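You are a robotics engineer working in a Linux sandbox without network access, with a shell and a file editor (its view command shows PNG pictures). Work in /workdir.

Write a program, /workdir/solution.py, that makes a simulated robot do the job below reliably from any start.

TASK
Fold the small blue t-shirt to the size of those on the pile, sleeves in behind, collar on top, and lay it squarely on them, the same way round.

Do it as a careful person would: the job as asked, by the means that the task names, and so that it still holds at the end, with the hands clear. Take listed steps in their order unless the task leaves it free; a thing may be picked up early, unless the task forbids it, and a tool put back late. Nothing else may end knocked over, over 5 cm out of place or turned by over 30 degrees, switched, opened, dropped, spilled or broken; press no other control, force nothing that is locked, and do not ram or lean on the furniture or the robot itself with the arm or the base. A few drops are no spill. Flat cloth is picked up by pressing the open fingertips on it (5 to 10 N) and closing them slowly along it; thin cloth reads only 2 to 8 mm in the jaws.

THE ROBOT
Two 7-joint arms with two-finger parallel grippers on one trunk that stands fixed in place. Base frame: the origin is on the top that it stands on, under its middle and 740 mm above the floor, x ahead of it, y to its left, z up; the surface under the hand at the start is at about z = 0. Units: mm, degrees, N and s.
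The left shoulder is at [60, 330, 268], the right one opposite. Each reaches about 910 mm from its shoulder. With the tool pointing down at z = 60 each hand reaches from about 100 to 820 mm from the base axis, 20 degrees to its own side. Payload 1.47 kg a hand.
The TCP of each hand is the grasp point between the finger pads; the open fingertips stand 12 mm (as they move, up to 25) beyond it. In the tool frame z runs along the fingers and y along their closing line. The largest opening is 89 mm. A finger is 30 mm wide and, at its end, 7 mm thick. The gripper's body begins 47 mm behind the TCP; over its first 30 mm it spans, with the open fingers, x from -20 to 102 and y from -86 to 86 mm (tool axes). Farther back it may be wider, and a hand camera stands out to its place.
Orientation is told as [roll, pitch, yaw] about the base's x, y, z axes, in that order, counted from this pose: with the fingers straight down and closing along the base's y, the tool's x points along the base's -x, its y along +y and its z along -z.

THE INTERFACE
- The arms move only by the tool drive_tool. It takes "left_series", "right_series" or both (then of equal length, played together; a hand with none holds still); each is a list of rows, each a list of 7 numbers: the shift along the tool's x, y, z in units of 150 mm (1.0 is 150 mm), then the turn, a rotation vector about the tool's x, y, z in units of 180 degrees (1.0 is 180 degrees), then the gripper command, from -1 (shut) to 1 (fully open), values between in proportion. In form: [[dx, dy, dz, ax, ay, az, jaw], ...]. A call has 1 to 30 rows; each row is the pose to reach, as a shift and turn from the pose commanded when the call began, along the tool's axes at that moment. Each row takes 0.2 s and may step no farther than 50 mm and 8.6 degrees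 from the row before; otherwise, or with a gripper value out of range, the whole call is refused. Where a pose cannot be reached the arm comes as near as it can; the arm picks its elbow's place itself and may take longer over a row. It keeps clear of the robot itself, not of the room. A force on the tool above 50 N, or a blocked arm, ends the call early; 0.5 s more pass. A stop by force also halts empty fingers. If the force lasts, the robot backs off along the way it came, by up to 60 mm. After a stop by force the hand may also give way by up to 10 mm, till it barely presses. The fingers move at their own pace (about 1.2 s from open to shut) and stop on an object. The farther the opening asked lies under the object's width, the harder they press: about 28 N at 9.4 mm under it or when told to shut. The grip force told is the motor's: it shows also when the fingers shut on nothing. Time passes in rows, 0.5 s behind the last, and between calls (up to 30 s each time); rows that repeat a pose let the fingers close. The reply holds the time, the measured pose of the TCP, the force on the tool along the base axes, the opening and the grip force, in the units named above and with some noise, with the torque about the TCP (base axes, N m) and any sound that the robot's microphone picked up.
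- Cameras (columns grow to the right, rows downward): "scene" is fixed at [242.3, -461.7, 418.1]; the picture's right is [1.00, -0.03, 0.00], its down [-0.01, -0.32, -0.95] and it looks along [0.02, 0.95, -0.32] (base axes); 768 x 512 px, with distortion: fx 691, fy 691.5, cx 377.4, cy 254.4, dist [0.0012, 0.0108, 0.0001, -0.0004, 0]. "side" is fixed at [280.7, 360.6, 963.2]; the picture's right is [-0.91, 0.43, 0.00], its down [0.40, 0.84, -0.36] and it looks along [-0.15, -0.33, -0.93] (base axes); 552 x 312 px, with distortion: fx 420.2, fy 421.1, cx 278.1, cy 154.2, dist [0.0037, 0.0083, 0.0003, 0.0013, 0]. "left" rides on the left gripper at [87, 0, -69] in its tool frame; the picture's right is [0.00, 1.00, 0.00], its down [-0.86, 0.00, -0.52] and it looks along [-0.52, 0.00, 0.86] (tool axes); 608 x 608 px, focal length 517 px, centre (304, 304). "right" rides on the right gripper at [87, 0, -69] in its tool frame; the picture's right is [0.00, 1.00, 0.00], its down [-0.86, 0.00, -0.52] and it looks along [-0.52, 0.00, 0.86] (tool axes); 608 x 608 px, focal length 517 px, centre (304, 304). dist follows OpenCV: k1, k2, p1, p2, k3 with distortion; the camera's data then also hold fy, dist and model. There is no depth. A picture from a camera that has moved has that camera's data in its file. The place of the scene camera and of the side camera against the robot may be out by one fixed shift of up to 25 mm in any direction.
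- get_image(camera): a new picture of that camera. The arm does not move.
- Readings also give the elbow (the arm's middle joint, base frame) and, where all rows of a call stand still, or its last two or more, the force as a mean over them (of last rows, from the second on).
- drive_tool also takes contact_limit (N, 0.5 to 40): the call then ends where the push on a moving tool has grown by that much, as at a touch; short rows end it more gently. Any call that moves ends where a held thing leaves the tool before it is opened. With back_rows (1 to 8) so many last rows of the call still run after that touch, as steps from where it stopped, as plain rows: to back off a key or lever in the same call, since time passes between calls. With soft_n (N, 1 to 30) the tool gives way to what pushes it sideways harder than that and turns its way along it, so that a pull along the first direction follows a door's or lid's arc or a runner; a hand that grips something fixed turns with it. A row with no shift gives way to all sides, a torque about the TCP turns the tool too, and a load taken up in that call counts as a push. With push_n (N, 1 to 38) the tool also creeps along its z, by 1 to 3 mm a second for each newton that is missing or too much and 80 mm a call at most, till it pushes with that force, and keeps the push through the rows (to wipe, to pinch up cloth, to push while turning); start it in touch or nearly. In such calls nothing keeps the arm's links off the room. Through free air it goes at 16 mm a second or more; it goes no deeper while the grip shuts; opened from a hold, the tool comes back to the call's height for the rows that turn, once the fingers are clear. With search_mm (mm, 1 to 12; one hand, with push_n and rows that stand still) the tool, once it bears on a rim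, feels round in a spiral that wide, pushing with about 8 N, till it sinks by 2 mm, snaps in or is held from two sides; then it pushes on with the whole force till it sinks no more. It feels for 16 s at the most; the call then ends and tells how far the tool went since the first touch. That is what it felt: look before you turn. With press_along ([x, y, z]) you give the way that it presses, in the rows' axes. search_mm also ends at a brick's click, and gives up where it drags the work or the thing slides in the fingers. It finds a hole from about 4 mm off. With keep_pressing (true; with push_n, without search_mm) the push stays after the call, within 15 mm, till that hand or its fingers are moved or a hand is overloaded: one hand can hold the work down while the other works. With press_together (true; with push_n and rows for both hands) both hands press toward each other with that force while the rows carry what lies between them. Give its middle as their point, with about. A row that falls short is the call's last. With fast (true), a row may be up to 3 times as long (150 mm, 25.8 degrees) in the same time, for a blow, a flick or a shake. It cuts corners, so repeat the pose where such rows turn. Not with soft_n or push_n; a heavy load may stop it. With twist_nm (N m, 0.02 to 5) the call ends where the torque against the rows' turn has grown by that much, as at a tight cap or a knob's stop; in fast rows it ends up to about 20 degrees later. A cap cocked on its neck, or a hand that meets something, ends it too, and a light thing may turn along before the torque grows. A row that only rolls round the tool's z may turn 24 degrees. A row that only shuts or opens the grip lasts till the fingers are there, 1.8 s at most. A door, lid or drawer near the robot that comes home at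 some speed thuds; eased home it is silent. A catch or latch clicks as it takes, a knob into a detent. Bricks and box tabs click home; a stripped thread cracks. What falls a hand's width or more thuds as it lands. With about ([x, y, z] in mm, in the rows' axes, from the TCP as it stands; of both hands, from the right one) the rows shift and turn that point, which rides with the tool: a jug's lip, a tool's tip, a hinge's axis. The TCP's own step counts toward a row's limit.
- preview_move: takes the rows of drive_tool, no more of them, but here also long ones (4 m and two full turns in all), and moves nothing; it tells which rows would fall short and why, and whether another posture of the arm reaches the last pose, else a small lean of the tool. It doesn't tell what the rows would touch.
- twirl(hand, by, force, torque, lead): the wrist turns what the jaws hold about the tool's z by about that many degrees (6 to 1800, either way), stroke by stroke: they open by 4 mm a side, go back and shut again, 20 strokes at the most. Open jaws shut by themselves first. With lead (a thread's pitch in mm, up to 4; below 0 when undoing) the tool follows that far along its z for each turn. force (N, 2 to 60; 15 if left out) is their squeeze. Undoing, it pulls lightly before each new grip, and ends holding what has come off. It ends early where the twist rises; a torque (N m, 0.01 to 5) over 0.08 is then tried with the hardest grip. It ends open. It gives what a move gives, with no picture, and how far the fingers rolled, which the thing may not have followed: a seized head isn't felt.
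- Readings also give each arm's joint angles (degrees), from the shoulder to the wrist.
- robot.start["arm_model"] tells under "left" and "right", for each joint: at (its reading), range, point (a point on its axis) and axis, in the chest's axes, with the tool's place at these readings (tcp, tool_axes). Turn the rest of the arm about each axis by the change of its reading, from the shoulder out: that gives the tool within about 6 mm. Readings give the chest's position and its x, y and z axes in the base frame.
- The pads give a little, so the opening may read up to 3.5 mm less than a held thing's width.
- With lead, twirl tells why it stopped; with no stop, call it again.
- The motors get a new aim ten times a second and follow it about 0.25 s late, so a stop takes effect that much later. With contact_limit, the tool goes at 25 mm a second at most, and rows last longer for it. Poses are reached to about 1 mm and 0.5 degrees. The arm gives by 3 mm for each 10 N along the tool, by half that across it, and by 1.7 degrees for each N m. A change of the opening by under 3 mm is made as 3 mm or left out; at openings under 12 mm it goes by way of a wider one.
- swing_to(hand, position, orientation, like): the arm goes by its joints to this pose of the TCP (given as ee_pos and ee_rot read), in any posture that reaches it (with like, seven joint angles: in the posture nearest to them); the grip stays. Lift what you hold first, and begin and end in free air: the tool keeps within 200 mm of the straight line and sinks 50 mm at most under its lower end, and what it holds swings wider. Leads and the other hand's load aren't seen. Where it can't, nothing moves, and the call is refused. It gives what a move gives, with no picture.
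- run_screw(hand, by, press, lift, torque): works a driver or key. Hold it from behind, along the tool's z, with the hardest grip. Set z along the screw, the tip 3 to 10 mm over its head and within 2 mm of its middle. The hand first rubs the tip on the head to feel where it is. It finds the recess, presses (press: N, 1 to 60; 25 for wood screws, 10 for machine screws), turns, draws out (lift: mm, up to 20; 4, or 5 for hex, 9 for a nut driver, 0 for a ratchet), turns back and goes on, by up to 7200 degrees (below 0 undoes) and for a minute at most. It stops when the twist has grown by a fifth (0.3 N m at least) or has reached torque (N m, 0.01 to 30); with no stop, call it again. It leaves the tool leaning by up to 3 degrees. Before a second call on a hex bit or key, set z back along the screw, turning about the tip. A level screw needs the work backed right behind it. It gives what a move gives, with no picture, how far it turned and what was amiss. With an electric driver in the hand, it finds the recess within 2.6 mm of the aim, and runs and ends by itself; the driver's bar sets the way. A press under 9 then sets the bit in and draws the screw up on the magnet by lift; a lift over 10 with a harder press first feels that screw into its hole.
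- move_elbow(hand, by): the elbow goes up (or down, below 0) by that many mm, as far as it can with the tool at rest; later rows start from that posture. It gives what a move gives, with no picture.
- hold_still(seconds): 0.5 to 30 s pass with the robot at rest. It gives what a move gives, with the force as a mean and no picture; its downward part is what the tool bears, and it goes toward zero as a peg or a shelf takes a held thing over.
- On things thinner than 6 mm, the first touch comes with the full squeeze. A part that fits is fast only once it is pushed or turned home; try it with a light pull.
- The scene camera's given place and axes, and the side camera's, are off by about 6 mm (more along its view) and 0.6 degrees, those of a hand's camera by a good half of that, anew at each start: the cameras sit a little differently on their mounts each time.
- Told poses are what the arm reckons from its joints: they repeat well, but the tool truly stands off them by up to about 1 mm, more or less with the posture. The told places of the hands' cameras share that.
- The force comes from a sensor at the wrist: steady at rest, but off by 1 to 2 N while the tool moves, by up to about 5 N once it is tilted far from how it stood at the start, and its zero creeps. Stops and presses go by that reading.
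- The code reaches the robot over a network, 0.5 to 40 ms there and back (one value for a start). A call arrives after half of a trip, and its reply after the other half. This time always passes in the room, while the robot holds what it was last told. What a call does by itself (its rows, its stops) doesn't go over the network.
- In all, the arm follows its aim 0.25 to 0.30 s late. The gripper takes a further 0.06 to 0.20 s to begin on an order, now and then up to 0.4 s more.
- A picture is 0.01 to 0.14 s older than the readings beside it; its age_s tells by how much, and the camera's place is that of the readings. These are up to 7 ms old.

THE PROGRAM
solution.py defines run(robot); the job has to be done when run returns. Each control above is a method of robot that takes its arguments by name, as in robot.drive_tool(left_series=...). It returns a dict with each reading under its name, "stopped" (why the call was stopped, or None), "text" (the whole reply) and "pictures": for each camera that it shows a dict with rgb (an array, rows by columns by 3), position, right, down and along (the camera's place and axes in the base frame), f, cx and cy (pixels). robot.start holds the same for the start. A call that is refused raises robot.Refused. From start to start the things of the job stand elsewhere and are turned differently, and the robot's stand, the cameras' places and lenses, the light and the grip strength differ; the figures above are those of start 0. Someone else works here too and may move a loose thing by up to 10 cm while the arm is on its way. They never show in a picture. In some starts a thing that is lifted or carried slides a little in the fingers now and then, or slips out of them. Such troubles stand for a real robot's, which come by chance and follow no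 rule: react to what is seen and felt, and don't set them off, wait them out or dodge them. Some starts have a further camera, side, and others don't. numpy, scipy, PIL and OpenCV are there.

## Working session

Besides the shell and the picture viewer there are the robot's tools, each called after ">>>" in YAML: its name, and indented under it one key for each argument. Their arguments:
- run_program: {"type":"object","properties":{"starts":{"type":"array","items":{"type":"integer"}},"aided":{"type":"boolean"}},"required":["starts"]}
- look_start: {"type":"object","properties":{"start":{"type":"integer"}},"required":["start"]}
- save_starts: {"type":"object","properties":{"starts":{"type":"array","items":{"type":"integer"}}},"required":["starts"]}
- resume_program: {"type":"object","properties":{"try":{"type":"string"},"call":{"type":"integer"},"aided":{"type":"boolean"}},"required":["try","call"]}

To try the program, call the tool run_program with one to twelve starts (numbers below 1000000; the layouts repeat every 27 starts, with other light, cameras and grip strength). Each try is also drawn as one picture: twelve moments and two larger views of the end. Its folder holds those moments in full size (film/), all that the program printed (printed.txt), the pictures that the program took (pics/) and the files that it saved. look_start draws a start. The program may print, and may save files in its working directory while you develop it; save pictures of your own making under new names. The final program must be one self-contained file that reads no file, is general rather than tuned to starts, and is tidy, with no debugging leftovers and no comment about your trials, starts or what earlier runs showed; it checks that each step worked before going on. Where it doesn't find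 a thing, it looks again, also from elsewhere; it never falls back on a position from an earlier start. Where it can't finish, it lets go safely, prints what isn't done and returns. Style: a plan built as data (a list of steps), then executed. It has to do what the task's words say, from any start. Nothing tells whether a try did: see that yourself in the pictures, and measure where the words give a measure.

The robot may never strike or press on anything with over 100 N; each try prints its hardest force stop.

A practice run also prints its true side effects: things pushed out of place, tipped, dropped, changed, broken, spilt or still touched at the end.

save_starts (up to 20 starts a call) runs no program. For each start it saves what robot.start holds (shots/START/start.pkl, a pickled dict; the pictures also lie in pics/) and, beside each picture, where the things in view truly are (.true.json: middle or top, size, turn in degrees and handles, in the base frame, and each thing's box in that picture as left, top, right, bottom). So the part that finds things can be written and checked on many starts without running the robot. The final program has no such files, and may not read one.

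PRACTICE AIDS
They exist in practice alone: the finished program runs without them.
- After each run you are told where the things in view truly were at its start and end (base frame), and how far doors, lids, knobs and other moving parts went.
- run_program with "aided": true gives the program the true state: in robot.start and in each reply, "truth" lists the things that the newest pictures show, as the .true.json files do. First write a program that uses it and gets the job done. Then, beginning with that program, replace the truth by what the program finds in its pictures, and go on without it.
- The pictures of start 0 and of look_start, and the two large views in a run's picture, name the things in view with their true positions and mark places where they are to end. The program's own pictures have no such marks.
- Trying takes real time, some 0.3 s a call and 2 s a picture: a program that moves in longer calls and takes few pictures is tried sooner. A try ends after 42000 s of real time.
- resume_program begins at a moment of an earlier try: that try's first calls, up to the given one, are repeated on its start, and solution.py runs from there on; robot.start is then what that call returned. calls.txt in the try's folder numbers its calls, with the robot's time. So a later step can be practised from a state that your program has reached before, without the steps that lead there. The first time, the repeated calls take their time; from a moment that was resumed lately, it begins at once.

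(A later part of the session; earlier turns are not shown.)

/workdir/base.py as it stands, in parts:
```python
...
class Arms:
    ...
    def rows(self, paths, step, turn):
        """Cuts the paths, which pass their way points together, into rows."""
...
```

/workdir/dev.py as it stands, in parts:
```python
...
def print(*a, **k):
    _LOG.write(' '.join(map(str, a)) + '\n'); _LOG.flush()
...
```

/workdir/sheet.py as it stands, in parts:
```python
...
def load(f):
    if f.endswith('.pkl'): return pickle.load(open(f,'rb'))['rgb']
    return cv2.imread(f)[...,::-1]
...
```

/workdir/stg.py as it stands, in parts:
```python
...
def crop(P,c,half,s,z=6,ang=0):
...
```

```bash
cd /workdir && sed -n 271,520p job.py; cat dev.py; cat mk.sh; cat sm.py
```

```text
    def lay_out_by_tips(self, ring):
        """Takes two tips that lie well apart."""
        def merit(pair):
            return -abs(norm(pair[0][0] - pair[1][0]) - 320) - 0.3 * (pair[0][2] + pair[1][2])
        lay = Lay(self.site(0))
        pairs = sorted(combinations(tips(ring, widest=160), 2), key=merit, reverse=True)
        for pair in pairs[self.misses // 2:]:
            grips = sorted((pose(place + 20 * inward, 0, heading(inward)) for place, inward, _ in pair), key=lambda p: -p[1])
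            print('TIPS', pair[0][0], pair[1][0])
            way = self.choose(lay.ways(self.room, *grips), TIGHT - 6)
            if way:
                self.lay_out(lay, self.pinch(way, jaws=50, thickness=8), 400)
                self.face_up = True
                return True
        return False

    def lay_out(self, lay, paths, widest):
        """Lifts the pinched shirt, draws it taut and lays it out."""
        self.carry({hand: path[:3] for hand, path in paths.items()}, 48)
        width = self.draw_taut(widest) if self.holding(HANDS) else HEM_GRIP
        spins = {h: self.arms.at[h][3] for h in HANDS}
        spare, paths = self.room.fit(lay.paths(width), spins, pinch=False)
        while spare < 0 and width > HEM_GRIP + 10:
            width -= 20
            spare, paths = self.room.fit(lay.paths(width), spins, pinch=False)
        print('LAY', 0, round(width), spare)
        if spare < TOO_TIGHT:
            raise Setback("there is no room to lay the shirt out")
        self.shirt_at, self.last_lay = lay.frame.to_table((0, 235)), lay
        self.put_down(paths, 48)

    def move_to_site(self, xy, z, thickness):
        """One hand lifts the shirt at one place and puts it down where there is room."""
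        site = self.site(0).to_table((0, 180))
        ridge = heading(site - xy) + 90
        path = [pose(xy, z, ridge), pose(xy, z + 330, ridge)] + Frame(site, ridge - 90).path([(0, 0, z + 330), (0, 30, 40)], 90, brush=5)
        self.put_down(self.pinch(self.choose(self.room.ways(shared(path))), jaws=60, thickness=thickness), 40)
        self.shirt_at, self.last_lay = site, None

    # The steps: each looks, and tells that it is done or else makes one more attempt

    def survey(self, attempt):
        shift = 60 * attempt
        wide = {"left": eye([380 + shift, 300, HIGH], 0, 0), "right": eye([380 + shift, -280, HIGH], 0, 0)}
        self.move({h: [changed(self.arms.at[h], xy=wide[h][:2] + [40, 0], z=420, spin=0.6 * self.arms.at[h][3]), wide[h]] for h in HANDS},
                  step=90, turn=20, fast=True)
        views = [View(self.arms.picture(hand), 0) for hand in HANDS]
        self.move({"left": eye([380, 10 + shift, HIGH], 0, 0), "right": PARKED["right"]}, step=100, fast=True)
        views.append(View(self.arms.picture("left"), 0))
        cloth = np.any([v.cloth for v in views], axis=0) & np.all([v.cloth | ~v.seen for v in views], axis=0)
        found = sorted(patches(cloth, 3000), key=lambda p: GRID[p].mean(0)[1])
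        if not found:
            return False
        self.top = bare_top(views, cloth)
        self.room = Room(self.top, cloth, 70.0)
        pile = next(filter(None, (self.find_pile(GRID[patch].mean(0)) for patch in found)), None)
        if pile is None:
            self.park()
            return False
        self.take_pile(pile)
        print('PILE', self.pile.middle, self.pile.frame.angle, self.pile.width, self.pile.length, self.pile.height, self.pile.fullness, 'wall', self.room.wall)
        loose = patches(cloth & ~filled(pile.corners(20)), 3000)
        self.shirt_at = GRID[loose[0] if loose else self.top].mean(0)
        return True

    def take_pile(self, pile):
        self.pile, self.room = pile, Room(self.top, filled(pile.corners(7)), pile.height + 12)

    def clear_pile(self, attempt):
        """Takes the shirt off the pile if it has come to lie badly there."""
        if not self.on_pile:
            return True
        if self.misses < 2:
            self.move_to_site(self.pile.middle, self.pile.height + 8, 35)
        self.on_pile = self.stacked = False
        self.take_pile(self.find_pile(self.pile.middle) or self.pile)
        return True

    def spread(self, attempt):
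        """Lifts the shirt by two ends and lays it out, until it lies flat and face down where it can be folded."""
        self.find_shirt(HIGH if self.last_lay else CLOSE, 5.0)
        match, share = best_match(self.patch)
        self.frame, misfit = lying_open(self.patch, match)
        if self.print_shows or misfit < 2:
            self.face_up = self.print_shows
        profile = Profile(self.patch, self.frame)
        sleeves = min(profile.side(side, np.arange(50, 216, 2.0)).max() for side in (1, -1)) - HALF_WIDTH
        print('STATE', self.patch.sum() * 4, round(share, 2), 'up' if self.face_up else 'down', self.print_shows, self.frame.origin, round(self.frame.angle), 'misfit', round(misfit, 2), 'sleeves', sleeves)
        if misfit < 1 and not self.face_up and (sleeves > 14 or attempt > 3):
            print('MERIT', np.array(folding_merit(self.room, self.frame)))
            if min(folding_merit(self.room, self.frame)) > TOO_TIGHT + 4:
                self.last_lay = None
                return True
        ring = outline(self.patch)
        edges = self.edges_to_lift(ring, match if share > 0.42 else None) if self.misses < 3 and attempt % 6 < 5 else []
        if not (any(self.lay_out_by_edge(*edge) for edge in edges) or self.lay_out_by_tips(ring)):
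            self.move_to_site(self.shirt_at, 0, 35)
        return False

    def draw_sleeves(self, attempt):
        """Takes the cuffs and draws the sleeves out flat."""
        self.find_shirt(HIGH, 5.0)
        self.frame = lying_open(self.patch, self.frame)[0]
        profile = Profile(self.patch, self.frame)
        cuffs = {side: profile.cuff(side) for side in (1, -1)}
        self.report(); print('CUFFS', cuffs)
        if min(cuff[0] for cuff in cuffs.values()) > CUFF[0] - (16, 36, 60)[attempt]:
            return True
        way = self.choose(self.room.ways(shared(*(cuff_path(self.frame, side, cuff) for side, cuff in cuffs.items()))), TIGHT)
        if way and attempt < 2:
            self.put_down(self.pinch(way), 20)
        return False

    def fold_side(self, attempt, side):
        """Turns the sleeve and the hem's corner over together, or one after the other where the arms are in each other's way."""
        self.find_shirt(HIGH, 5.0)
        self.frame = settled(self.patch, self.frame, {-side: HALF_WIDTH if side > 0 else None})
        profile, crease = Profile(self.patch, self.frame), self.pile.width / 2 + 2
        hem = profile.bottom(side * (profile.side(side, 370) - 25))
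        cuff, corner = profile.cuff(side), (profile.side(side, hem - 30), hem)
        self.report(); print('SIDE', side, 'crease', crease, 'cuff', cuff, 'corner', corner)
        paths = [corner_path(self.frame, side, crease, corner)] * bool(corner[0] > crease + 25)
        paths += [sleeve_path(self.frame, side, crease, cuff)] * bool(cuff[0] > crease + 40)
        if not paths:
            off = profile.side(side, np.arange(70, hem - 30, 10)) - crease
            if off.max() > 20 or off.min() < -32 or hem < LENGTH - 60:
                raise Setback("the side is not folded straight")
            return True
        way = None if VAR.get('single') and len(paths) == 2 else self.choose(self.room.ways(shared(*paths)), TIGHT)
        self.shirt_at = self.frame.to_table((0, 230))
        self.put_down(self.pinch(way or self.choose(self.room.ways(shared(paths[0])))), 30)
        return False

    def fold_hem(self, attempt):
        """Both hands take the hem up to the shoulders, or one takes its middle where there is no room for two."""
        self.find_shirt(HIGH, 5.0)
        if Profile(self.patch, self.frame).bottom(0) < 0.75 * LENGTH:
            self.find_packet()
            return True
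        self.frame = settled(self.patch, self.frame, {1: None, -1: None})
        profile = Profile(self.patch, self.frame)
        across = [side * (profile.side(side, profile.bottom(0) - 30) - 24) for side in (1, -1)]
        *corners, middle = hem_paths(self.frame, [(u, profile.bottom(u)) for u in across + [np.mean(across)]], self.pile.length + VAR.get('long', 2))
        way = (None if VAR.get('one') else self.choose(self.room.ways(shared(*corners)))) or self.choose(self.room.ways(shared(middle)))
        self.put_down(self.pinch(way, thickness=10, force=8), 36)
        return False

    def turn_round(self, attempt):
        """Turns the packet on the table so that, laid over, it has its collar where those on the pile have theirs."""
        self.find_packet()
        angle = self.pile.frame.angle + 180
        if abs(wrap(self.frame.angle - angle)) < 50:
            return True
        path, expected = self.packet.turn(self.room, angle)
        print('TURN', expected.origin, expected.angle)
        paths = self.pinch(self.choose(self.room.ways(shared(path))), jaws=FOLD_JAWS, thickness=14, force=8)
        self.frame = expected
        self.put_down(paths, 36)
        return False

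    def stack(self, attempt):
        """Both hands lift the packet by the corners of its fold and lay it over onto the pile."""
        if self.stacked:
            return self.check_pile()
        self.find_packet()
        self.take_pile(self.find_pile(self.pile.middle) or self.pile)
        ways = [(spare - drawback, paths) for start, drawback in ((-40, 0), (-5, 8))
                for spare, paths in self.room.ways([self.packet.transfer(self.pile, start)], MORE_LEANS)]
        paths = self.pinch(self.choose(sorted(ways, key=lambda way: -way[0])), jaws=FOLD_JAWS, thickness=14, force=8)
        for first, last in ((0, 2), (2, 3)):
            self.carry({h: path[first:last] for h, path in paths.items()}, 36)
            self.on_pile = last == 3 and not any(self.holding([hand]) for hand in HANDS)
            if not self.holding(HANDS):
                raise Setback("the folded shirt has slipped out of the fingers")
        self.arms.picture('scene')
        self.on_pile = self.stacked = True
        self.put_down({h: path[3:] for h, path in paths.items()}, 30)
        return False

    def check_pile(self):
        """The shirt has to show its print in the right place and must not stand out over the pile."""
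        pile = self.pile
        view, patch = self.look_at_whole(pile.middle, pile.height + 25)
        self.arms.picture('scene')
        logo = None if view is None else Pile(view, patch, pile.height + 25).logo
        if logo is None:
            raise Setback("the shirt's print does not show on the pile")
        off = pile.frame.from_table(logo) - (0, PRINT_DOWN + (pile.length - self.packet.length) / 2)
        standing_out = overhang(patch, pile.frame, pile.width, pile.length)
        print('FINAL', off, round(standing_out, 1), 'pile logo', pile.frame.from_table(pile.logo))
        if VAR.pop('redo', 0) or np.abs(off).max() > 35 or standing_out > 35:
            raise Setback("the shirt does not lie squarely on the pile")
        self.park()
        return True


# What to do, by which step with which arguments, and how many attempts it is given.
PLAN = [
    ("find the shirt and the pile", Job.survey, (), 3),
    ("keep the pile clear", Job.clear_pile, (), 4),
    ("spread the shirt out face down", Job.spread, (), 14),
    ("draw the sleeves out", Job.draw_sleeves, (), 3),
    ("fold one side and its sleeve in", Job.fold_side, (1,), 5),
    ("fold the other side and its sleeve in", Job.fold_side, (-1,), 5),
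    ("fold the hem up", Job.fold_hem, (), 4),
    ("turn the folded shirt round", Job.turn_round, (), 4),
    ("lay the shirt on the pile", Job.stack, (), 4),
]
BEGIN_AGAIN, SPREADING = 1, 2


def complete(job, step, arguments, attempts, deadline):
    for attempt in range(attempts):
        if job.arms.reply["time_s"] > deadline:
            break
        try:
            if step(job, attempt, *arguments):
                return
        except Miss:
            print('MISS')
            job.let_go()
    raise Setback("it does not work out")


def run(robot):
    job, at, setbacks = Job(robot), 0, 0
    while at < len(PLAN):
        name, step, arguments, attempts = PLAN[at]
        print('STEP', name)
        try:
            complete(job, step, arguments, attempts, VAR.get('limit', TIME_LIMIT) if at <= SPREADING else np.inf)
            at += 1
        except Exception as trouble:
            print('SETBACK', f"Could not {name}: {trouble}."); print(traceback.format_exc() if not isinstance(trouble, Setback) else '')
            setbacks += 1
            try:
                job.let_go()
            except (Setback, robot.Refused) as more:
                print(f"The hands could not be parked: {more}.")
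            if at == 0 or setbacks > VAR.get('setbacks', 6) or job.arms.reply["time_s"] > VAR.get('limit', TIME_LIMIT):
                print("Not done: " + "; ".join(entry[0] for entry in PLAN[at:]) + ".")
                return
            at = BEGIN_AGAIN


import pickle, time, sys, traceback, builtins
np.set_printoptions(precision=1, suppress=True, linewidth=220)
_LOG = open('log.txt', 'w')
def print(*a, **k):
    _LOG.write(' '.join(map(str, a)) + '\n'); _LOG.flush()
class Spy:
    def __init__(s, robot):
        s.r = robot; s.start = robot.start; s.Refused = robot.Refused; s.t0 = time.time(); s.n = 0; s.last = robot.start; s.truth = robot.start.get('truth')
    def caller(s):
        f = sys._getframe(2)
        while f.f_code.co_name in ('go', 'picture', 'move', 'call', '<listcomp>', '<dictcomp>', 'carry', 'look', 'look_at_whole'): f = f.f_back
        return f.f_code.co_name
    def shirt(s):
        for t in s.truth or []:
            if t['name'].startswith('small'): return t
    def __getattr__(s, name):
        def call(**k):
            tag = s.caller(); rep = getattr(s.r, name)(**k)
            if name == 'preview_move': return rep
            s.n += 1; s.truth = rep.get('truth') or s.truth
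            if name == 'get_image':
                P = rep['pictures'][k['camera']]
                P2 = dict(P, truth=rep.get('truth'), state={a: b for a, b in s.last.items() if a[:4] in ('left', 'righ')})
                pickle.dump(P2, open(f'v_{s.n:03d}_{tag}_{k["camera"]}.pkl', 'wb'))
                print(f'#{s.n} pic {tag} {k["camera"]}'); return rep
            L = s.last = rep; r = lambda v: '[' + ' '.join(f'{x:.0f}' for x in v) + ']'
            rows = len(k.get('left_series') or k.get('right_series') or [])
            print(f"#{s.n} [{time.time()-s.t0:.0f}s t={L['time_s']:.1f}] {tag} n={rows}", *[f"{h[0]}:{r(L[h+'_ee_pos'][:2])[:-1]} {L[h+'_ee_pos'][2]}] {r(L[h+'_ee_rot'])} F{L[h+'_ft_force']} o{L[h+'_opening']} g{L[h+'_gripper_force']}" for h in HANDS if h + '_series' in k or name != 'drive_tool'])
            if L['stopped']: print('    STOP', L['stopped'][:150])
            for line in L['text'].split('\n'):
                if 'out of reach' in line or 'sound' in line or 'heard' in line: print('    NOTE', line[:220])
            t = s.shirt()
            if t and rep.get('truth'): print('      T', *[r(p) for p in t['own_corners'] + [t['neck']]], t['lies_open'], t['top_z'], 'q', r(L['left_joint angles']), r(L['right_joint angles']))
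            return rep
        return call
_run = run
LAYOUT = {(292, 147): 0, (250, -51): 1, (351, -131): 2, (343, 5): 3, (369, -155): 4, (401, 285): 5, (298, 57): 6, (333, 174): 7, (296, 68): 8, (403, 135): 9, (346, -134): 10, (419, 197): 11, (313, -3): 12, (337, 72): 13, (309, 172): 14, (162, 74): 15, (298, 129): 16, (383, -79): 17, (321, 2): 18, (357, 3): 19, (444, 148): 20, (300, -40): 21, (327, 69): 22, (338, 233): 23, (325, 50): 24, (323, -122): 25, (345, 76): 26}
VAR = {}
def run(robot):
    try:
        T = robot.start.get('truth'); k = T and LAYOUT.get(tuple(int(x) for x in T[0]['centre'][:2]))
        VAR.update(globals().get('VARIANTS', {}).get(k, {})); print('LAYOUT', k, VAR)
        _run(Spy(robot))
    except BaseException:
        print('CRASH', traceback.format_exc()); builtins.print(traceback.format_exc()[-300:])
#!/bin/bash
cat "$@" dev.py > solution.py
"""sm.py RUN starts: one-line digest of each log"""
import sys,re
for s in sys.argv[2:]:
    out=[]
    for l in open(f'/workdir/runs/{sys.argv[1]}_start{s}/log.txt'):
        l=l.strip()
        if re.match(r'#.* pinch n=(5|13) ',l): out.append('('+' '.join(re.findall(r'\] o([\d.-]+)',l))+')')
        elif l[:4]=='STEP': out.append('|')
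        elif l[:5]=='STATE': out.append('s'+l.split()[2]+l.split()[3][0]+' m'+l.split('misfit ')[1].replace(' sleeves ','/'))
        elif l[:4]=='FIT ': out.append('F'+l.split()[1]+('' if l.split()[2]=='0.0' else '!'+l.split()[2]))
        elif l[:4] in('HEM ','SHOU'): out.append(l[0]+l.split()[1]+('up' if l.split()[2]=='True' else ''))
        elif l[:4]=='TIPS': out.append('T')
        elif l[:4]=='LAY ': out.append('L'+l.split()[2])
        elif l[:4] in('MISS','NOWA'): out.append(l.replace(' ',':'))
        elif l[:4]=='PACK' and 'P'+l[6:] not in out: out.append('P'+l[6:])
        elif l[:4]=='FINA': out.append(l.split(' pile')[0])
        elif l[:4] in('NOTE','STOP') and 'changed by as much' not in l: out.append('!!'+re.sub(r'out of reach, approached as far as the arm can: row \d+','',l)[5:120])
        elif l[:7]=='SETBACK' or l[:5]=='CRASH': out.append('<<'+l.split(': ')[-1][-70:]+'>>')
    print(s,' '.join(out))
```

```bash
cd /workdir && python sm.py 015 24 12 18 21 22 3 10 9 15 0 11 5
```

```text
24 | | | s0.3u m43.44/-52.0 T F8 (4.0 6.8) L267 s0.46u m18.16/-10.0 H0 F8 (3.2 2.4) L272 s0.58d m0.54/40.0 | F25 (3.2 4.4) | F25 (3.2 2.4) | F25 (2.8 4.0) | F22 (1.6 2.4) P 186.0 235.0 0.93 2.0 | F25 (4.4) P 184.0 253.0 0.92 3.5 <<the folded shirt is out of shape.>> | | s0.42d m42.77/-60.0 T F8 (3.6 8.0) L276 s0.3u m38.21/-66.0 H0 F8 (3.2 5.2) L223 s0.38u m34.22/-22.0 T F8 (6.8 7.2) L319 s0.32u m18.16/-100.0 H0 F8 (2.4 3.2) L320 s0.34d m4.48/-46.0 H180 F25 (2.8 4.0) L237 <<it does not work out.>>
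12 | | | s0.25u m43.16/-62.0 T F12 (3.9 5.7) L269 s0.38u m18.16/-2.0 H0 F12 (2.7 3.6) L272 s0.53d m0.47/40.0 | F25 (3.3 3.3) | F25 (3.3 2.4) | F25 (2.7 3.9) | F10 (2.4) P 176.0 228.0 0.93 5.3 | F25 (4.5) P 176.0 245.0 0.92 2.7 <<the folded shirt is out of shape.>> | | s0.41d m45.44/-66.0 T F12 (7.5 3.9) L257 s0.32u m40.3/-38.0 H0 F12 (5.7 3.9) L224 s0.42u m30.77/-12.0 H0 F12 (3.6 1.5) L282 <<it does not work out.>>
18 | | | s0.25u m43.19/-64.0 T F12 (3.9 4.3) L284 s0.33u m18.16/-50.0 H0 F12 (4.3 3.1) L320 !!left hand  (row 3: joint 3, 7 at its end (1 is at the shoulder); short by 3.0 mm and 1.0 degrees) s0.59d m1.74/68.0 H0 F12 (3.5 3.9) L266 s0.64d m0.76/44.0 | F25 (3.9 3.9) | F25 (2.3 3.1) | F25 (2.7 3.9) | F24 (3.5 4.7) P 180.0 223.0 0.94 6.1 | F25 (3.5) P 180.0 239.0 0.93 4.3 | F-3 (5.9 3.5) !!left hand  (row 4: the arm would meet the robot's body; short by 10.0 mm and 8.0 degrees) FINAL [ 14.8 -27.1] 22.2
21 | | | s0.26u m43.23/-64.0 T F12 (4.4 6.0) L258 s0.45u m18.16/-20.0 H0 F12 (2.8 4.0) L264 s0.66d m0.38/24.0 | F25 (3.2 2.4) | F25 (3.6) F25 (4.0) | F25 (2.8) F25 (2.8) | F-6 (3.6 2.8) !!left hand  (row 2: joint 6 at its end (1 is at the shoulder); short by 80.0 mm and 0.0 degrees) <<the hands do not get where they should.>> !!left hand  (row 1: joint 6 at its end (1 is at the shoulder); short by 25.0 mm and 0.0 degrees) !!left hand  (row 1: joint 6 at its end (1 is at the shoulder); short by 71.0 mm and 0.0 degrees) | | !!left hand  (row 1: joint 6 at its end (1 is at the shoulder); short by 71.0 mm and 0.0 degrees) <<the hands do not get where they should.>> !!left hand  (row 1: joint 6 at its end (1 is at the shoulder); short by 29.0 mm and 0.0 degrees) !!right hand  (row 1: the arm would meet the other arm; short by 19.0 mm and 0.0 degrees) !!left hand  (row 1: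 joint 6 at its end (1 is at the shoulder); short by 69.0 mm and 0.0 degrees) | | !!left hand  (row 1: joint 6 at its end (1 is at the shoulder); short by 70.0 mm and 0.0 degrees) <<the hands do not get where they should.>> !!left hand  (row 1: joint 6 at its end (1 is at the shoulder); short by 30.0 mm and 0.0 degrees) !!right hand  (row 1: the arm is stretched; short by 30.0 mm and 0.0 degrees) !!left hand  (row 1: joint 6 at its end (1 is at the shoulder); short by 70.0 mm and 0.0 degrees) | | !!left hand  (row 1: joint 6 at its end (1 is at the shoulder); short by 70.0 mm and 0.0 degrees) <<the hands do not get where they should.>> !!left hand  (row 1: joint 6 at its end (1 is at the shoulder); short by 30.0 mm and 0.0 degrees) !!right hand  (row 1: the arm is stretched; short by 30.0 mm and 0.0 degrees) !!left hand  (row 1: joint 6 at its end (1 is at the shoulder); short by 70.0 mm and 0.0 degrees) | | !!left hand  (row 1: joint 6 at its end (1 is at the shoulder); short by 70.0 mm and 0.0 degrees) <<the hands do not get where they should.>> !!left hand  (row 1: joint 6 at its end (1 is at the shoulder); short by 30.0 mm and 0.0 degrees) !!right hand  (row 1: the arm is stretched; short by 30.0 mm and 0.0 degrees) !!left hand  (row 1: joint 6 at its end (1 is at the shoulder); short by 70.0 mm and 0.0 degrees) | | !!left hand  (row 1: joint 6 at its end (1 is at the shoulder); short by 70.0 mm and 0.0 degrees) <<the hands do not get where they should.>> !!left hand  (row 1: joint 6 at its end (1 is at the shoulder); short by 30.0 mm and 0.0 degrees) !!right hand  (row 1: the arm is stretched; short by 30.0 mm and 0.0 degrees) !!left hand  (row 1: joint 6 at its end (1 is at the shoulder); short by 70.0 mm and 0.0 degrees) | | !!left hand  (row 1: joint 6 at its end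 (1 is at the shoulder); short by 70.0 mm and 0.0 degrees) <<the hands do not get where they should.>> !!left hand  (row 1: joint 6 at its end (1 is at the shoulder); short by 30.0 mm and 0.0 degrees) !!right hand  (row 1: the arm is stretched; short by 30.0 mm and 0.0 degrees) !!left hand  (row 1: joint 6 at its end (1 is at the shoulder); short by 70.0 mm and 0.0 degrees)
22 | | | s0.29u m43.13/-60.0 T F12 (4.4 6.8) L264 s0.47u m18.16/-20.0 H0 F12 (3.1 3.7) L267 s0.66d m0.45/52.0 | F25 (2.7 3.7) | F25 (2.7 2.4) | F25 (2.7 3.7) | F22 (2.4 2.7) P 180.0 223.0 0.93 3.0 | F25 (4.4) P 182.0 235.0 0.92 5.6 | F15 (6.1 5.4) FINAL [-0.1 -5.2] 16.0
3 | | | s0.31u m41.35/-56.0 T F11 (3.9 6.3) L269 s0.56u m18.16/8.0 H0 F11 (3.6 3.9) L269 s0.69d m0.43/66.0 | F25 (2.7 3.6) | F25 (2.7) F25 (2.4) <<the side is not folded straight.>> | | s0.52d m5.88/-38.0 S0 F25 (4.5 5.1) L219 s0.53d m1.88/20.0 H0 F11 (2.4 3.6) L231 s0.4d m4.4/-36.0 H180 F25 (3.3 4.5) L320 s0.56d m18.16/32.0 H0 F11 (2.4 2.4) L283 s0.69d m0.6/40.0 | F25 (2.1 4.5) | F25 (2.7) F25 (3.6) <<the side is not folded straight.>>
10 | | | s0.31u m41.31/-56.0 T F11 (4.0 6.5) L280 s0.36u m18.16/-2.0 H0 F11 (3.7 3.7) L234 s0.39d m3.44/-60.0 H180 F25 (2.8 3.1) L269 s0.46d m1.48/26.0 H0 F8 (3.7 3.7) L243 s0.6d m0.7/36.0 | F25 (5.3 3.1) | F25 (2.5 3.1) | F25 (3.1 4.3) | F25 (2.5 4.0) P 184.0 221.0 0.95 4.8 | F25 (4.3) P 182.0 233.0 0.94 6.0 | F-16 (4.3 5.6) !!left hand  (row 2: the arm is stretched; short by 58.0 mm and 0.0 degrees) <<the hands do not get where they should.>> !!left hand  (row 1: the arm is stretched; short by 21.0 mm and 0.0 degrees)
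9 | | | s0.29u m43.38/-52.0 T F11 (4.4 6.8) L267 s0.5u m18.16/-8.0 H0 F11 (2.8 2.4) L277 s0.71d m0.39/66.0 | | NOWAY:-158:inf F22 (2.8) F25 (4.0) | F10 (2.4 2.8) | F-4 (2.8 2.8) P 204.0 219.0 0.92 3.3 | F25 (4.0) P 202.0 227.0 0.92 3.7 | F20 (3.2 4.8) FINAL [ 18.1 -14.4] 30.6
15 | | | s0.31u m42.99/-52.0 T F-9 (4.5 7.0) L267 s0.5u m18.16/-14.0 H0 F6 (4.5 3.2) L270 !!right hand  (row 21: joint 3, 7 at its end (1 is at the shoulder); short by 5.0 mm and 1.0 degrees) !!right hand  (row 1: joint 3, 7 at its end (1 is at the shoulder); short by 4.0 mm and 1.0 degrees) s0.59d m1.24/48.0 S0 F25 (2.9 3.2) L285 s0.63d m0.92/56.0 H0 F-7 (0.0 2.6) MISS s0.66d m0.76/50.0 H0 F-14 (3.5 3.2) L279 s0.68d m0.53/34.0 | F25 (4.5 2.6) | F-4!81.0 F-7!81.0 F-8!90.0 F-9!185.0 NOWAY:-4:81.0 F-4!109.0 F-8!25.0 F-8!200.0 NOWAY:-4:25.0 <<the arms have no room for the next move.>> | | s0.52d m1.77/54.0 H0 F6 (2.6 3.5) !!stopped in row 1 (left hand): the arm was blocked (arm near the robot's body); the commanded pose is now the measur <<rm near the robot's body); the commanded pose is now the measured one.>> | | s0.57d m1.24/50.0 H0 F-7 (2.9 3.2) L272 <<it does not work out.>>
0 | | | s0.3u m43.38/-52.0 T F0 (4.3 7.3) L258 s0.43u m18.16/12.0 H0 F0 (2.4 3.2) L270 s0.61d m0.52/60.0 | F25 (3.5 3.2) | F25 (4.1 3.5) <<the side is not folded straight.>> | | s0.54d m20.76/-68.0 S0 F25 (6.8 2.7) L203 s0.54d m4.68/-32.0 H0 F-20 (3.5 2.7) L209 s0.5d m4.76/-36.0 S0 F25 (3.5 2.7) L207 s0.49d m3.03/-40.0 H0 NOWAY:-31:inf S0 F25 (4.3 2.4) L196 s0.47d m3.96/-36.0 H0 NOWAY:-26:inf S0 F25 (6.5 2.7) L198 <<it does not work out.>>
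11 | | | s0.29u m43.4/-52.0 T F8 (3.6 6.7) L276 s0.57u m7.92/-6.0 H0 F8 (3.6 3.6) L267 s0.63d m0.64/56.0 | F22 (2.0 3.1) | NOWAY:-280:inf F13 (2.5) F25 (2.8) | F14 (3.1 3.9) | F2 (2.0 2.5) P 186.0 231.0 0.91 6.3 | F25 (3.1) P 188.0 241.0 0.89 1.0 | F12 (0.0 4.8) MISS P 188.0 238.0 0.9 2.6 F6 (3.6 4.5) FINAL [25.7 -9. ] 25.4
5 | | | s0.28u m43.24/-54.0 T F4 (4.0 6.5) L264 s0.41u m18.16/-14.0 H0 F4 (2.1 2.5) L274 s0.55d m0.56/24.0 | F25 (2.9 2.9) | NOWAY:-131:inf F25 (2.9) F25 (2.9) | F17 (2.9 2.5) | F14 (2.1 3.2) P 198.0 225.0 0.92 4.9 | F22 (4.0) P 196.0 237.0 0.92 1.5 | F13 (3.6 7.2) FINAL [ 25.1 -17.3] 31.6
```

```bash
cd /workdir && cat stg.py; ls runs/015_start22
```

```text
"""stg.py RUN first last scale starts...: the shirt after each step in its own metric crop (rows = starts)"""
import sys,glob,pickle
exec(open('/workdir/base.py').read())
def crop(P,c,half,s,z=6,ang=0):
    v,u=np.indices((int(2*half[0]*s),int(2*half[1]*s)))
    xy=c+turned(np.dstack([half[0]-v/s,half[1]-u/s]),ang)
    im=cv2.remap(P['rgb'],project(P,np.dstack([xy,u*0+z])).astype(np.float32),None,cv2.INTER_CUBIC)
    im=(255*np.clip(im/255.*1.3,0,1)**0.85).astype(np.uint8)
    for t in P.get('truth') or []:
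        if t['name'].startswith('small'):
            for p,l in zip(t['own_corners']+[t['neck']],'hHsSN'):
                d=turned(np.array(p[:2])-c,-ang); q=(int((half[1]-d[1])*s),int((half[0]-d[0])*s)); cv2.circle(im,q,2,(255,255,0),-1); cv2.putText(im,l,(q[0]+3,q[1]),0,0.4,(255,255,0),1)
    return im
def centre(P):
    b,br=blueness(P['rgb'],1); m=((b>0.1)&~FINGERS&(br>25)).astype(np.uint8); l,n=ndimage.label(cv2.morphologyEx(m,cv2.MORPH_OPEN,disc(3)))
    i=min(range(1,n+1),key=lambda i:norm(np.array(ndimage.center_of_mass(l==i))-304)+(1e3 if (l==i).sum()<4000 else 0)); pts=on_plane(P,np.argwhere(l==i)[:,::-1],5); return (pts.min(0)+pts.max(0))/2
if __name__=='__main__':
    run,a,b,s=sys.argv[1],int(sys.argv[2]),int(sys.argv[3]),float(sys.argv[4]); rows=[]
    for st in sys.argv[5:]:
        fs=sorted(glob.glob(f'/workdir/runs/{run}_start{st}/v_*find_shirt*'))[a:b]; ims=[]
        for f in fs:
            P=pickle.load(open(f,'rb')); im=crop(P,centre(P),(255,255),s); cv2.putText(im,f"{st} #{f.split('/')[-1][2:5]}",(4,14),0,0.5,(255,0,0),1); ims.append(im)
        ims+=[np.zeros((int(510*s),int(510*s),3),np.uint8)]*(b-a-len(ims)); rows.append(np.hstack(ims))
    cv2.imwrite('/workdir/tmp/s.png',np.vstack(rows)[...,::-1])
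calls.txt
film
film.png
log.txt
pics
printed.txt
solution.py
v_002_survey_left.pkl
v_003_survey_right.pkl
v_005_survey_left.pkl
v_007_find_pile_right.pkl
v_009_find_pile_right.pkl
v_011_find_shirt_left.pkl
v_023_find_shirt_right.pkl
v_035_find_shirt_right.pkl
v_043_find_shirt_right.pkl
v_051_find_shirt_right.pkl
v_059_find_shirt_right.pkl
v_069_find_shirt_right.pkl
v_071_find_shirt_right.pkl
v_080_find_shirt_right.pkl
v_082_find_pile_right.pkl
v_088_stack_scene.pkl
v_094_check_pile_right.pkl
v_095_check_pile_scene.pkl
```

View /workdir/runs/015_start22/film.png

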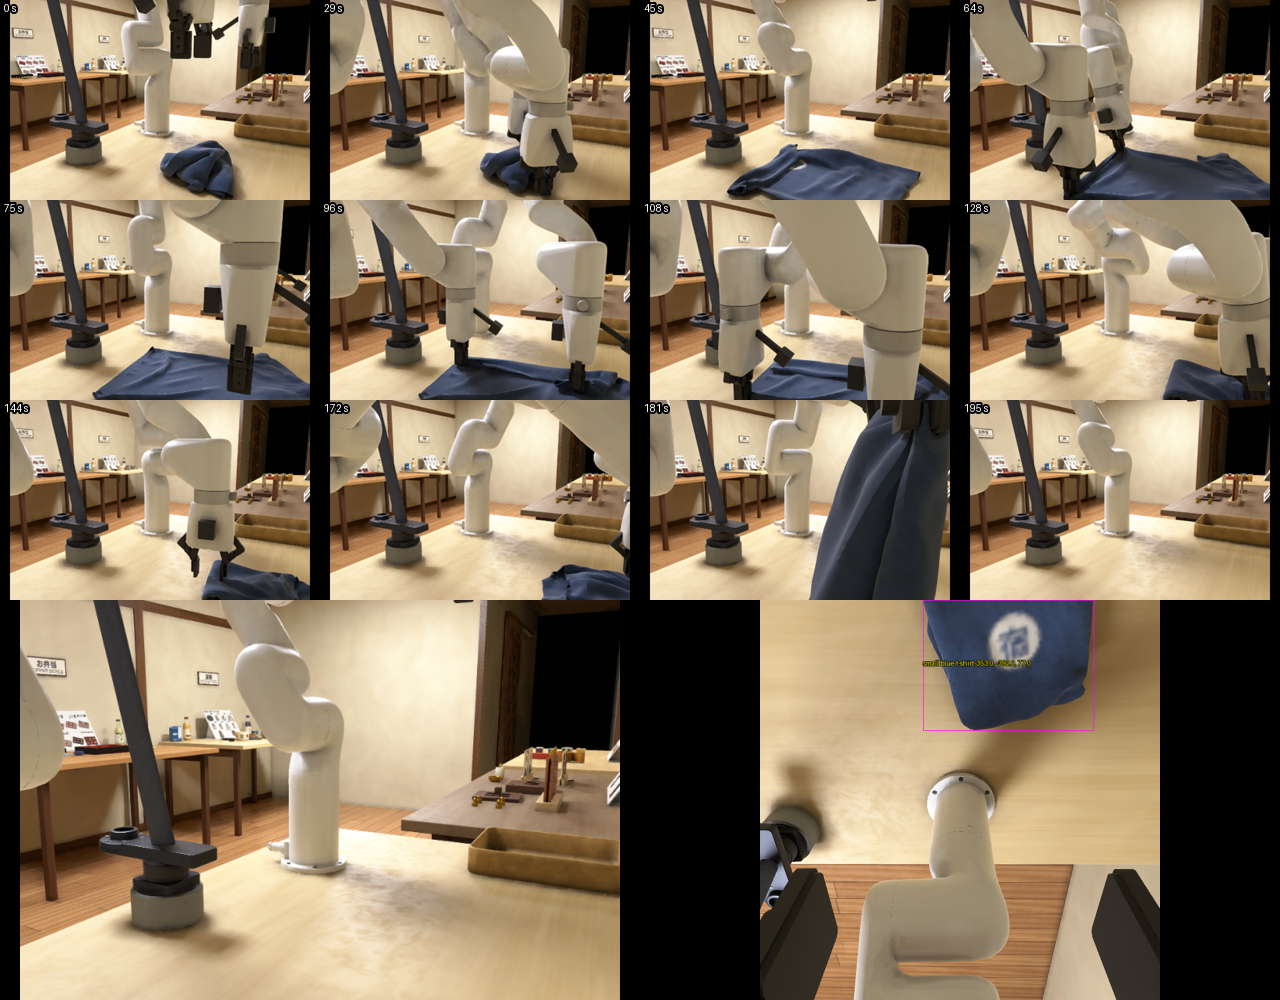

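```bash
cd /workdir && rm -f tmp/s.png && python stg.py 015 2 9 0.55 22 24 12 9 11 5
```

```text
(no output)
```

View /workdir/tmp/s.png

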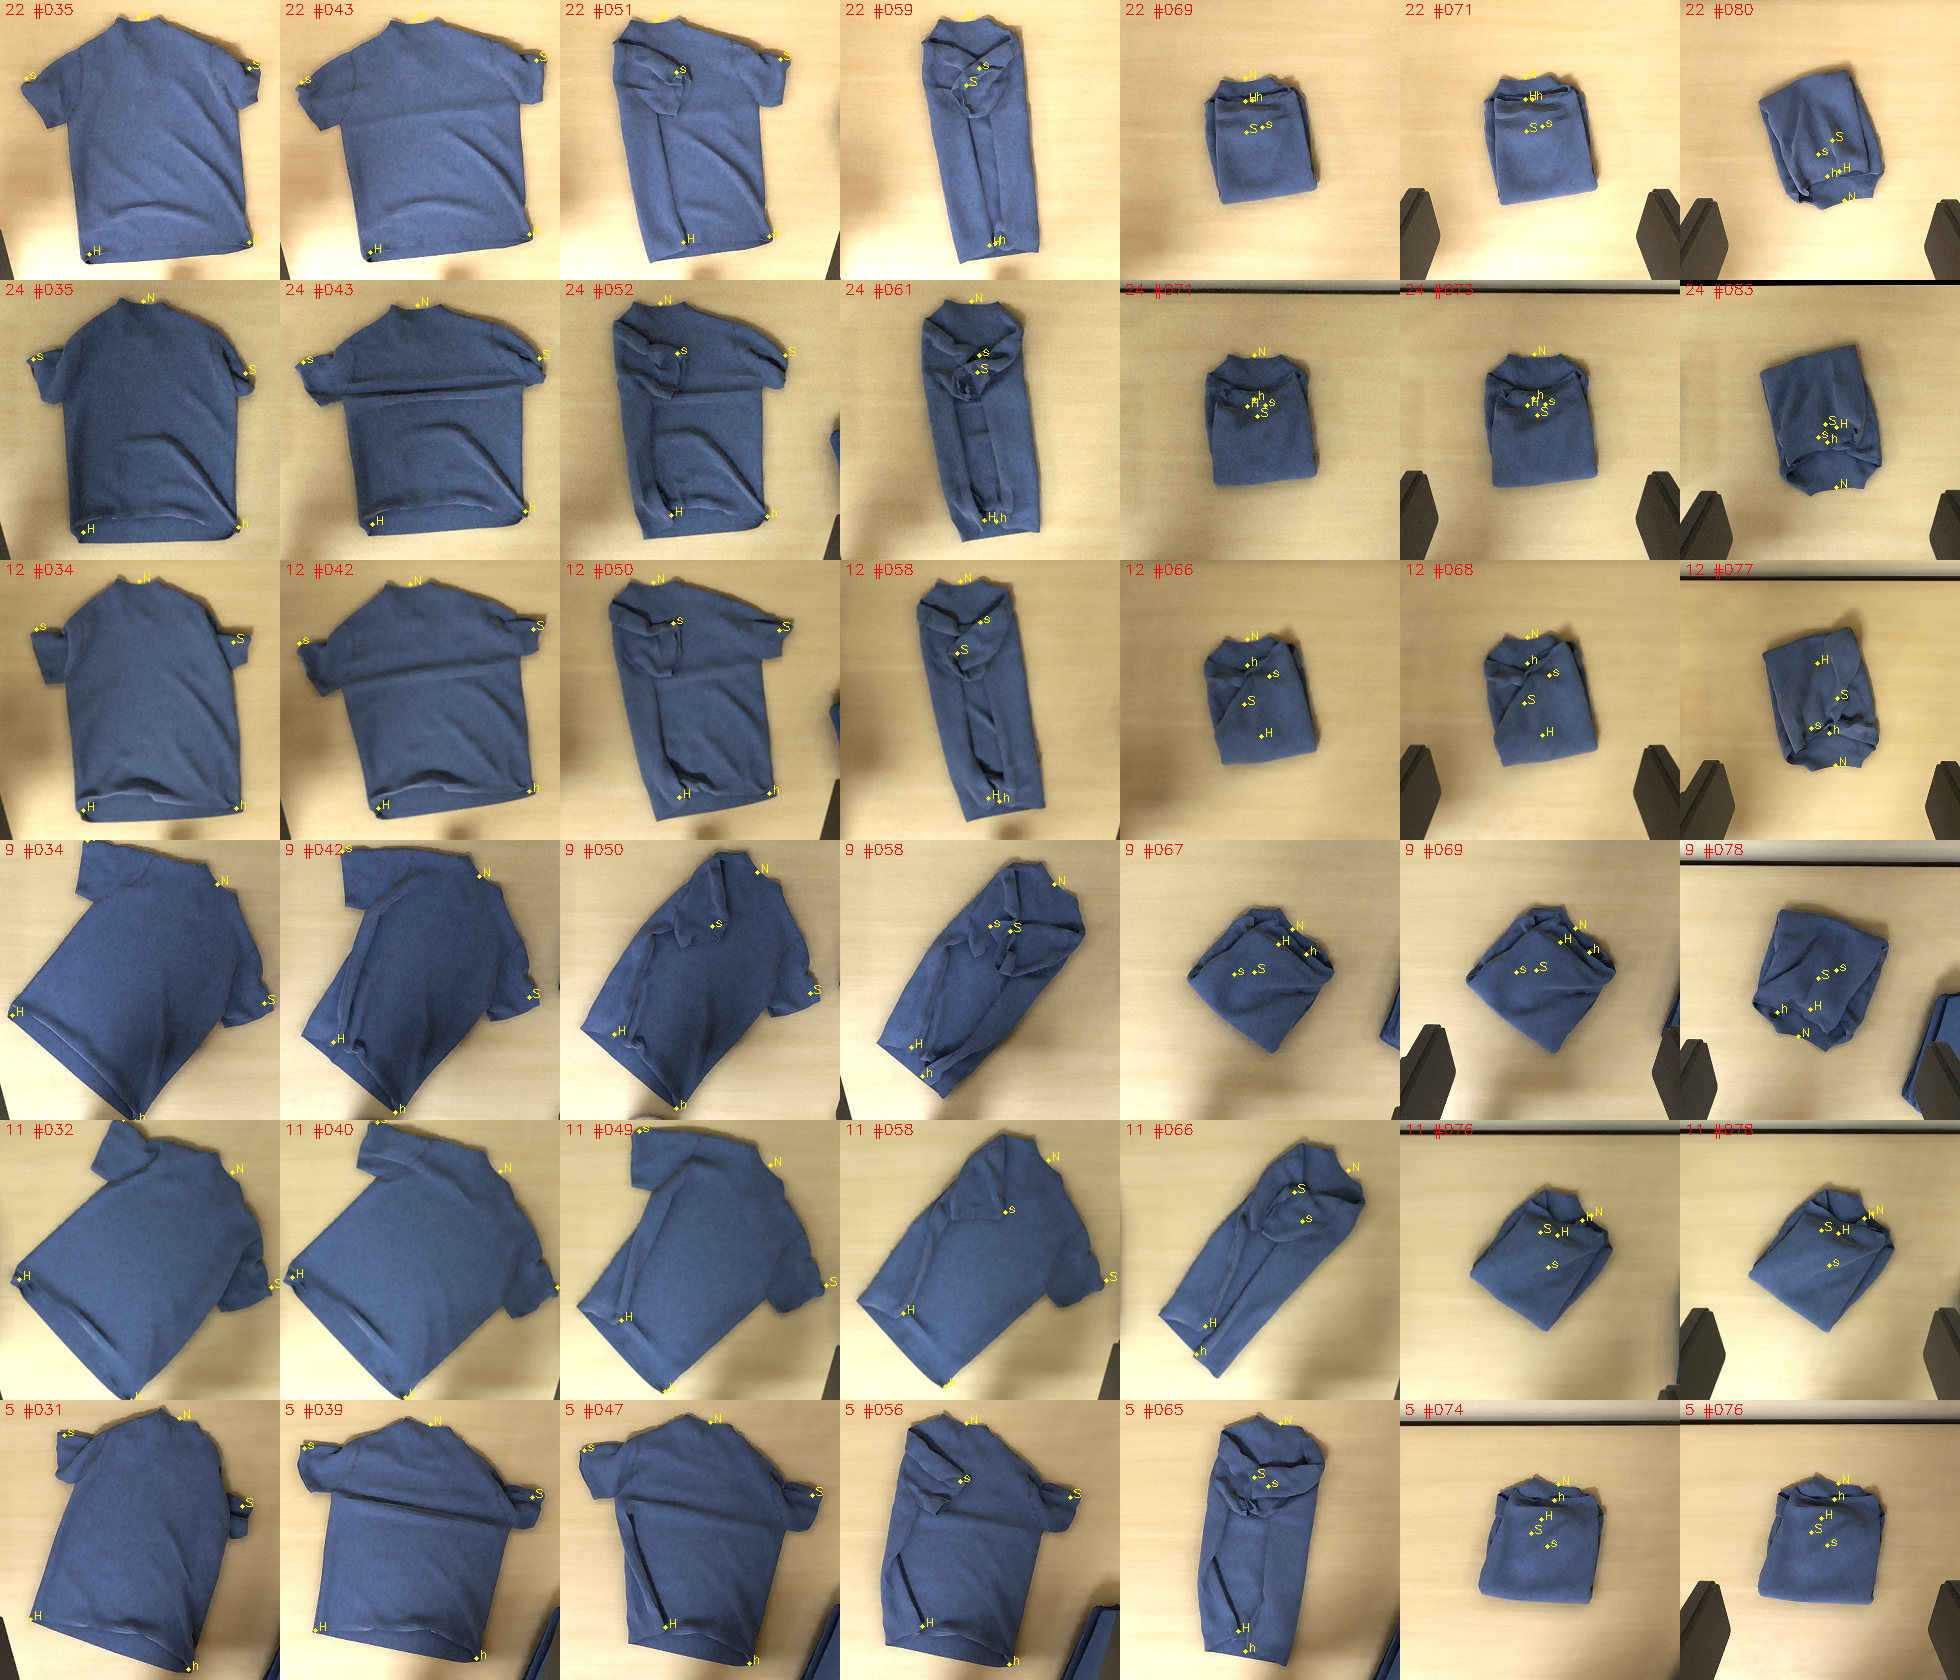

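```bash
cd /workdir && cat > fin.py <<'E'
"""fin.py RUN starts: the pile before and after, in the pile's frame"""
import sys,glob,pickle
from stg import *
run=sys.argv[1]; rows=[]
for st in sys.argv[2:]:
    d=f'/workdir/runs/{run}_start{st}/'
    f=sorted(glob.glob(d+'v_*check_pile_[lr]*'))
    if not f: continue
    P0=pickle.load(open(sorted(glob.glob(d+'v_*find_pile*'))[-1],'rb'))
    T=[t for t in P0['truth'] or [] if t['name'].startswith('folded')]
    l=[x for x in open(d+'log.txt') if x.startswith('PILE')][0]; m=re.findall(r'-?[\d.]+',l); c=np.array([float(m[0]),float(m[1])]); ang=float(m[2])
    P=pickle.load(open(f[-1],'rb')); s=1.3
    im=crop(P,c,(165,150),s,80,ang)
    H,W=im.shape[:2]
    for a,b,col in((229/2,189/2,(255,0,0)),(229/2+25,189/2+25,(255,128,0))): cv2.rectangle(im,(int(W/2-b*s),int(H/2-a*s)),(int(W/2+b*s),int(H/2+a*s)),col,1)
    cv2.putText(im,st,(4,16),0,0.6,(255,0,0),2); rows.append(im)
while len(rows)%4: rows.append(rows[0]*0)
cv2.imwrite('/workdir/tmp/s.png',np.vstack([np.hstack(rows[i:i+4]) for i in range(0,len(rows),4)])[...,::-1])
E
rm -f tmp/s.png; python fin.py 015 22 18 9 11 5 10; for s in 22 18 9 11 5; do grep -A1 -B6 FINAL runs/015_start$s/log.txt | grep -E "T \[|FINAL" | cut -c1-150; done; python - <<'E'
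import pickle,glob
P=pickle.load(open(sorted(glob.glob('/workdir/runs/015_start22/v_*check_pile_r*'))[-1],'rb'))
for t in P['truth']: print(t)
E
```

```text
      T [398 -316 65] [434 -434 71] [407 -367 73] [402 -408 63] [486 -361 62] 0.31 100.0 q [-0 -34 0 105 -0 110 0] [3 -34 -1 105 -1 110 2]
      T [398 -316 65] [434 -434 71] [407 -367 73] [402 -408 63] [486 -361 62] 0.31 100.0 q [0 -35 -0 105 0 109 -0] [-0 -69 -10 150 -7 68 -5]
FINAL [-0.1 -5.2] 16.0 pile logo [  0.2 143.1]
      T [272 -282 69] [331 -428 71] [400 -352 74] [299 -292 70] [387 -282 49] 0.34 100.0 q [0 -35 0 105 -0 110 -0] [-3 -35 2 105 1 109 -2]
      T [272 -282 69] [331 -428 71] [400 -352 74] [299 -292 70] [387 -282 49] 0.34 100.0 q [-0 -34 0 105 0 110 0] [-5 -86 -5 152 -2 82 -7]
FINAL [ 14.8 -27.1] 22.2 pile logo [  1.1 143.5]
      T [544 -55 33] [480 -205 79] [430 -177 71] [478 -127 75] [552 -160 58] 0.35 94.0 q [1 -35 -0 105 -0 109 0] [0 -35 0 105 -0 110 0]
      T [544 -55 33] [480 -205 79] [430 -177 71] [478 -127 75] [552 -160 58] 0.35 94.0 q [0 -34 -0 105 -0 110 1] [2 -42 28 135 6 56 26]
FINAL [ 18.1 -14.4] 30.6 pile logo [  1.8 145.5]
      T [490 39 65] [421 -75 75] [467 -50 69] [511 31 67] [533 -29 58] 0.34 104.0 q [0 -34 -0 105 -0 110 0] [-0 -34 0 105 0 109 -0]
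      T [490 39 65] [421 -75 75] [467 -50 69] [511 31 67] [533 -29 58] 0.34 104.0 q [0 -34 -0 105 -0 110 0] [-1 -41 40 129 7 59 36]
FINAL [25.7 -9. ] 25.4 pile logo [  2.2 144.9]
      T [347 71 28] [241 -58 78] [264 8 71] [344 -9 64] [354 -33 45] 0.33 100.0 q [0 -35 -0 105 -0 109 0] [-0 -35 0 105 -0 109 -0]
      T [347 71 28] [241 -58 78] [264 8 71] [344 -9 64] [354 -33 45] 0.33 100.0 q [0 -34 -0 105 -0 110 0] [1 -63 50 124 24 79 42]
FINAL [ 25.1 -17.3] 31.6 pile logo [ -0.  144.1]
{'name': 'small blue t-shirt', 'centre': [353.0, -392.0, 77.0], 'corners': [[484.0, -466.0, 71.0], [436.0, -284.0, 77.0], [230.0, -345.0, 71.0], [279.0, -492.0, 81.0]], 'top_z': 100.0, 'own_corners': [[398.0, -316.0, 65.0], [434.0, -434.0, 71.0], [407.0, -367.0, 73.0], [402.0, -408.0, 63.0]], 'lies_open': 0.31, 'neck': [486.0, -361.0, 62.0]}
{'name': 'folded blue t-shirt', 'centre': [367.0, -391.0, 52.0], 'size': [189.0, 229.0, 21.0], 'yaw': -74.0, 'tilt': 0, 'foot_top_z': [42.0, 62.0]}
{'name': 'folded blue t-shirt', 'centre': [372.0, -383.0, 31.0], 'size': [189.0, 229.0, 21.0], 'yaw': -73.0, 'tilt': 0, 'foot_top_z': [18.0, 43.0]}
{'name': 'folded blue t-shirt', 'centre': [368.0, -388.0, 10.0], 'size': [189.0, 229.0, 21.0], 'yaw': -76.0, 'tilt': 0, 'foot_top_z': [-2.0, 22.0]}
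```

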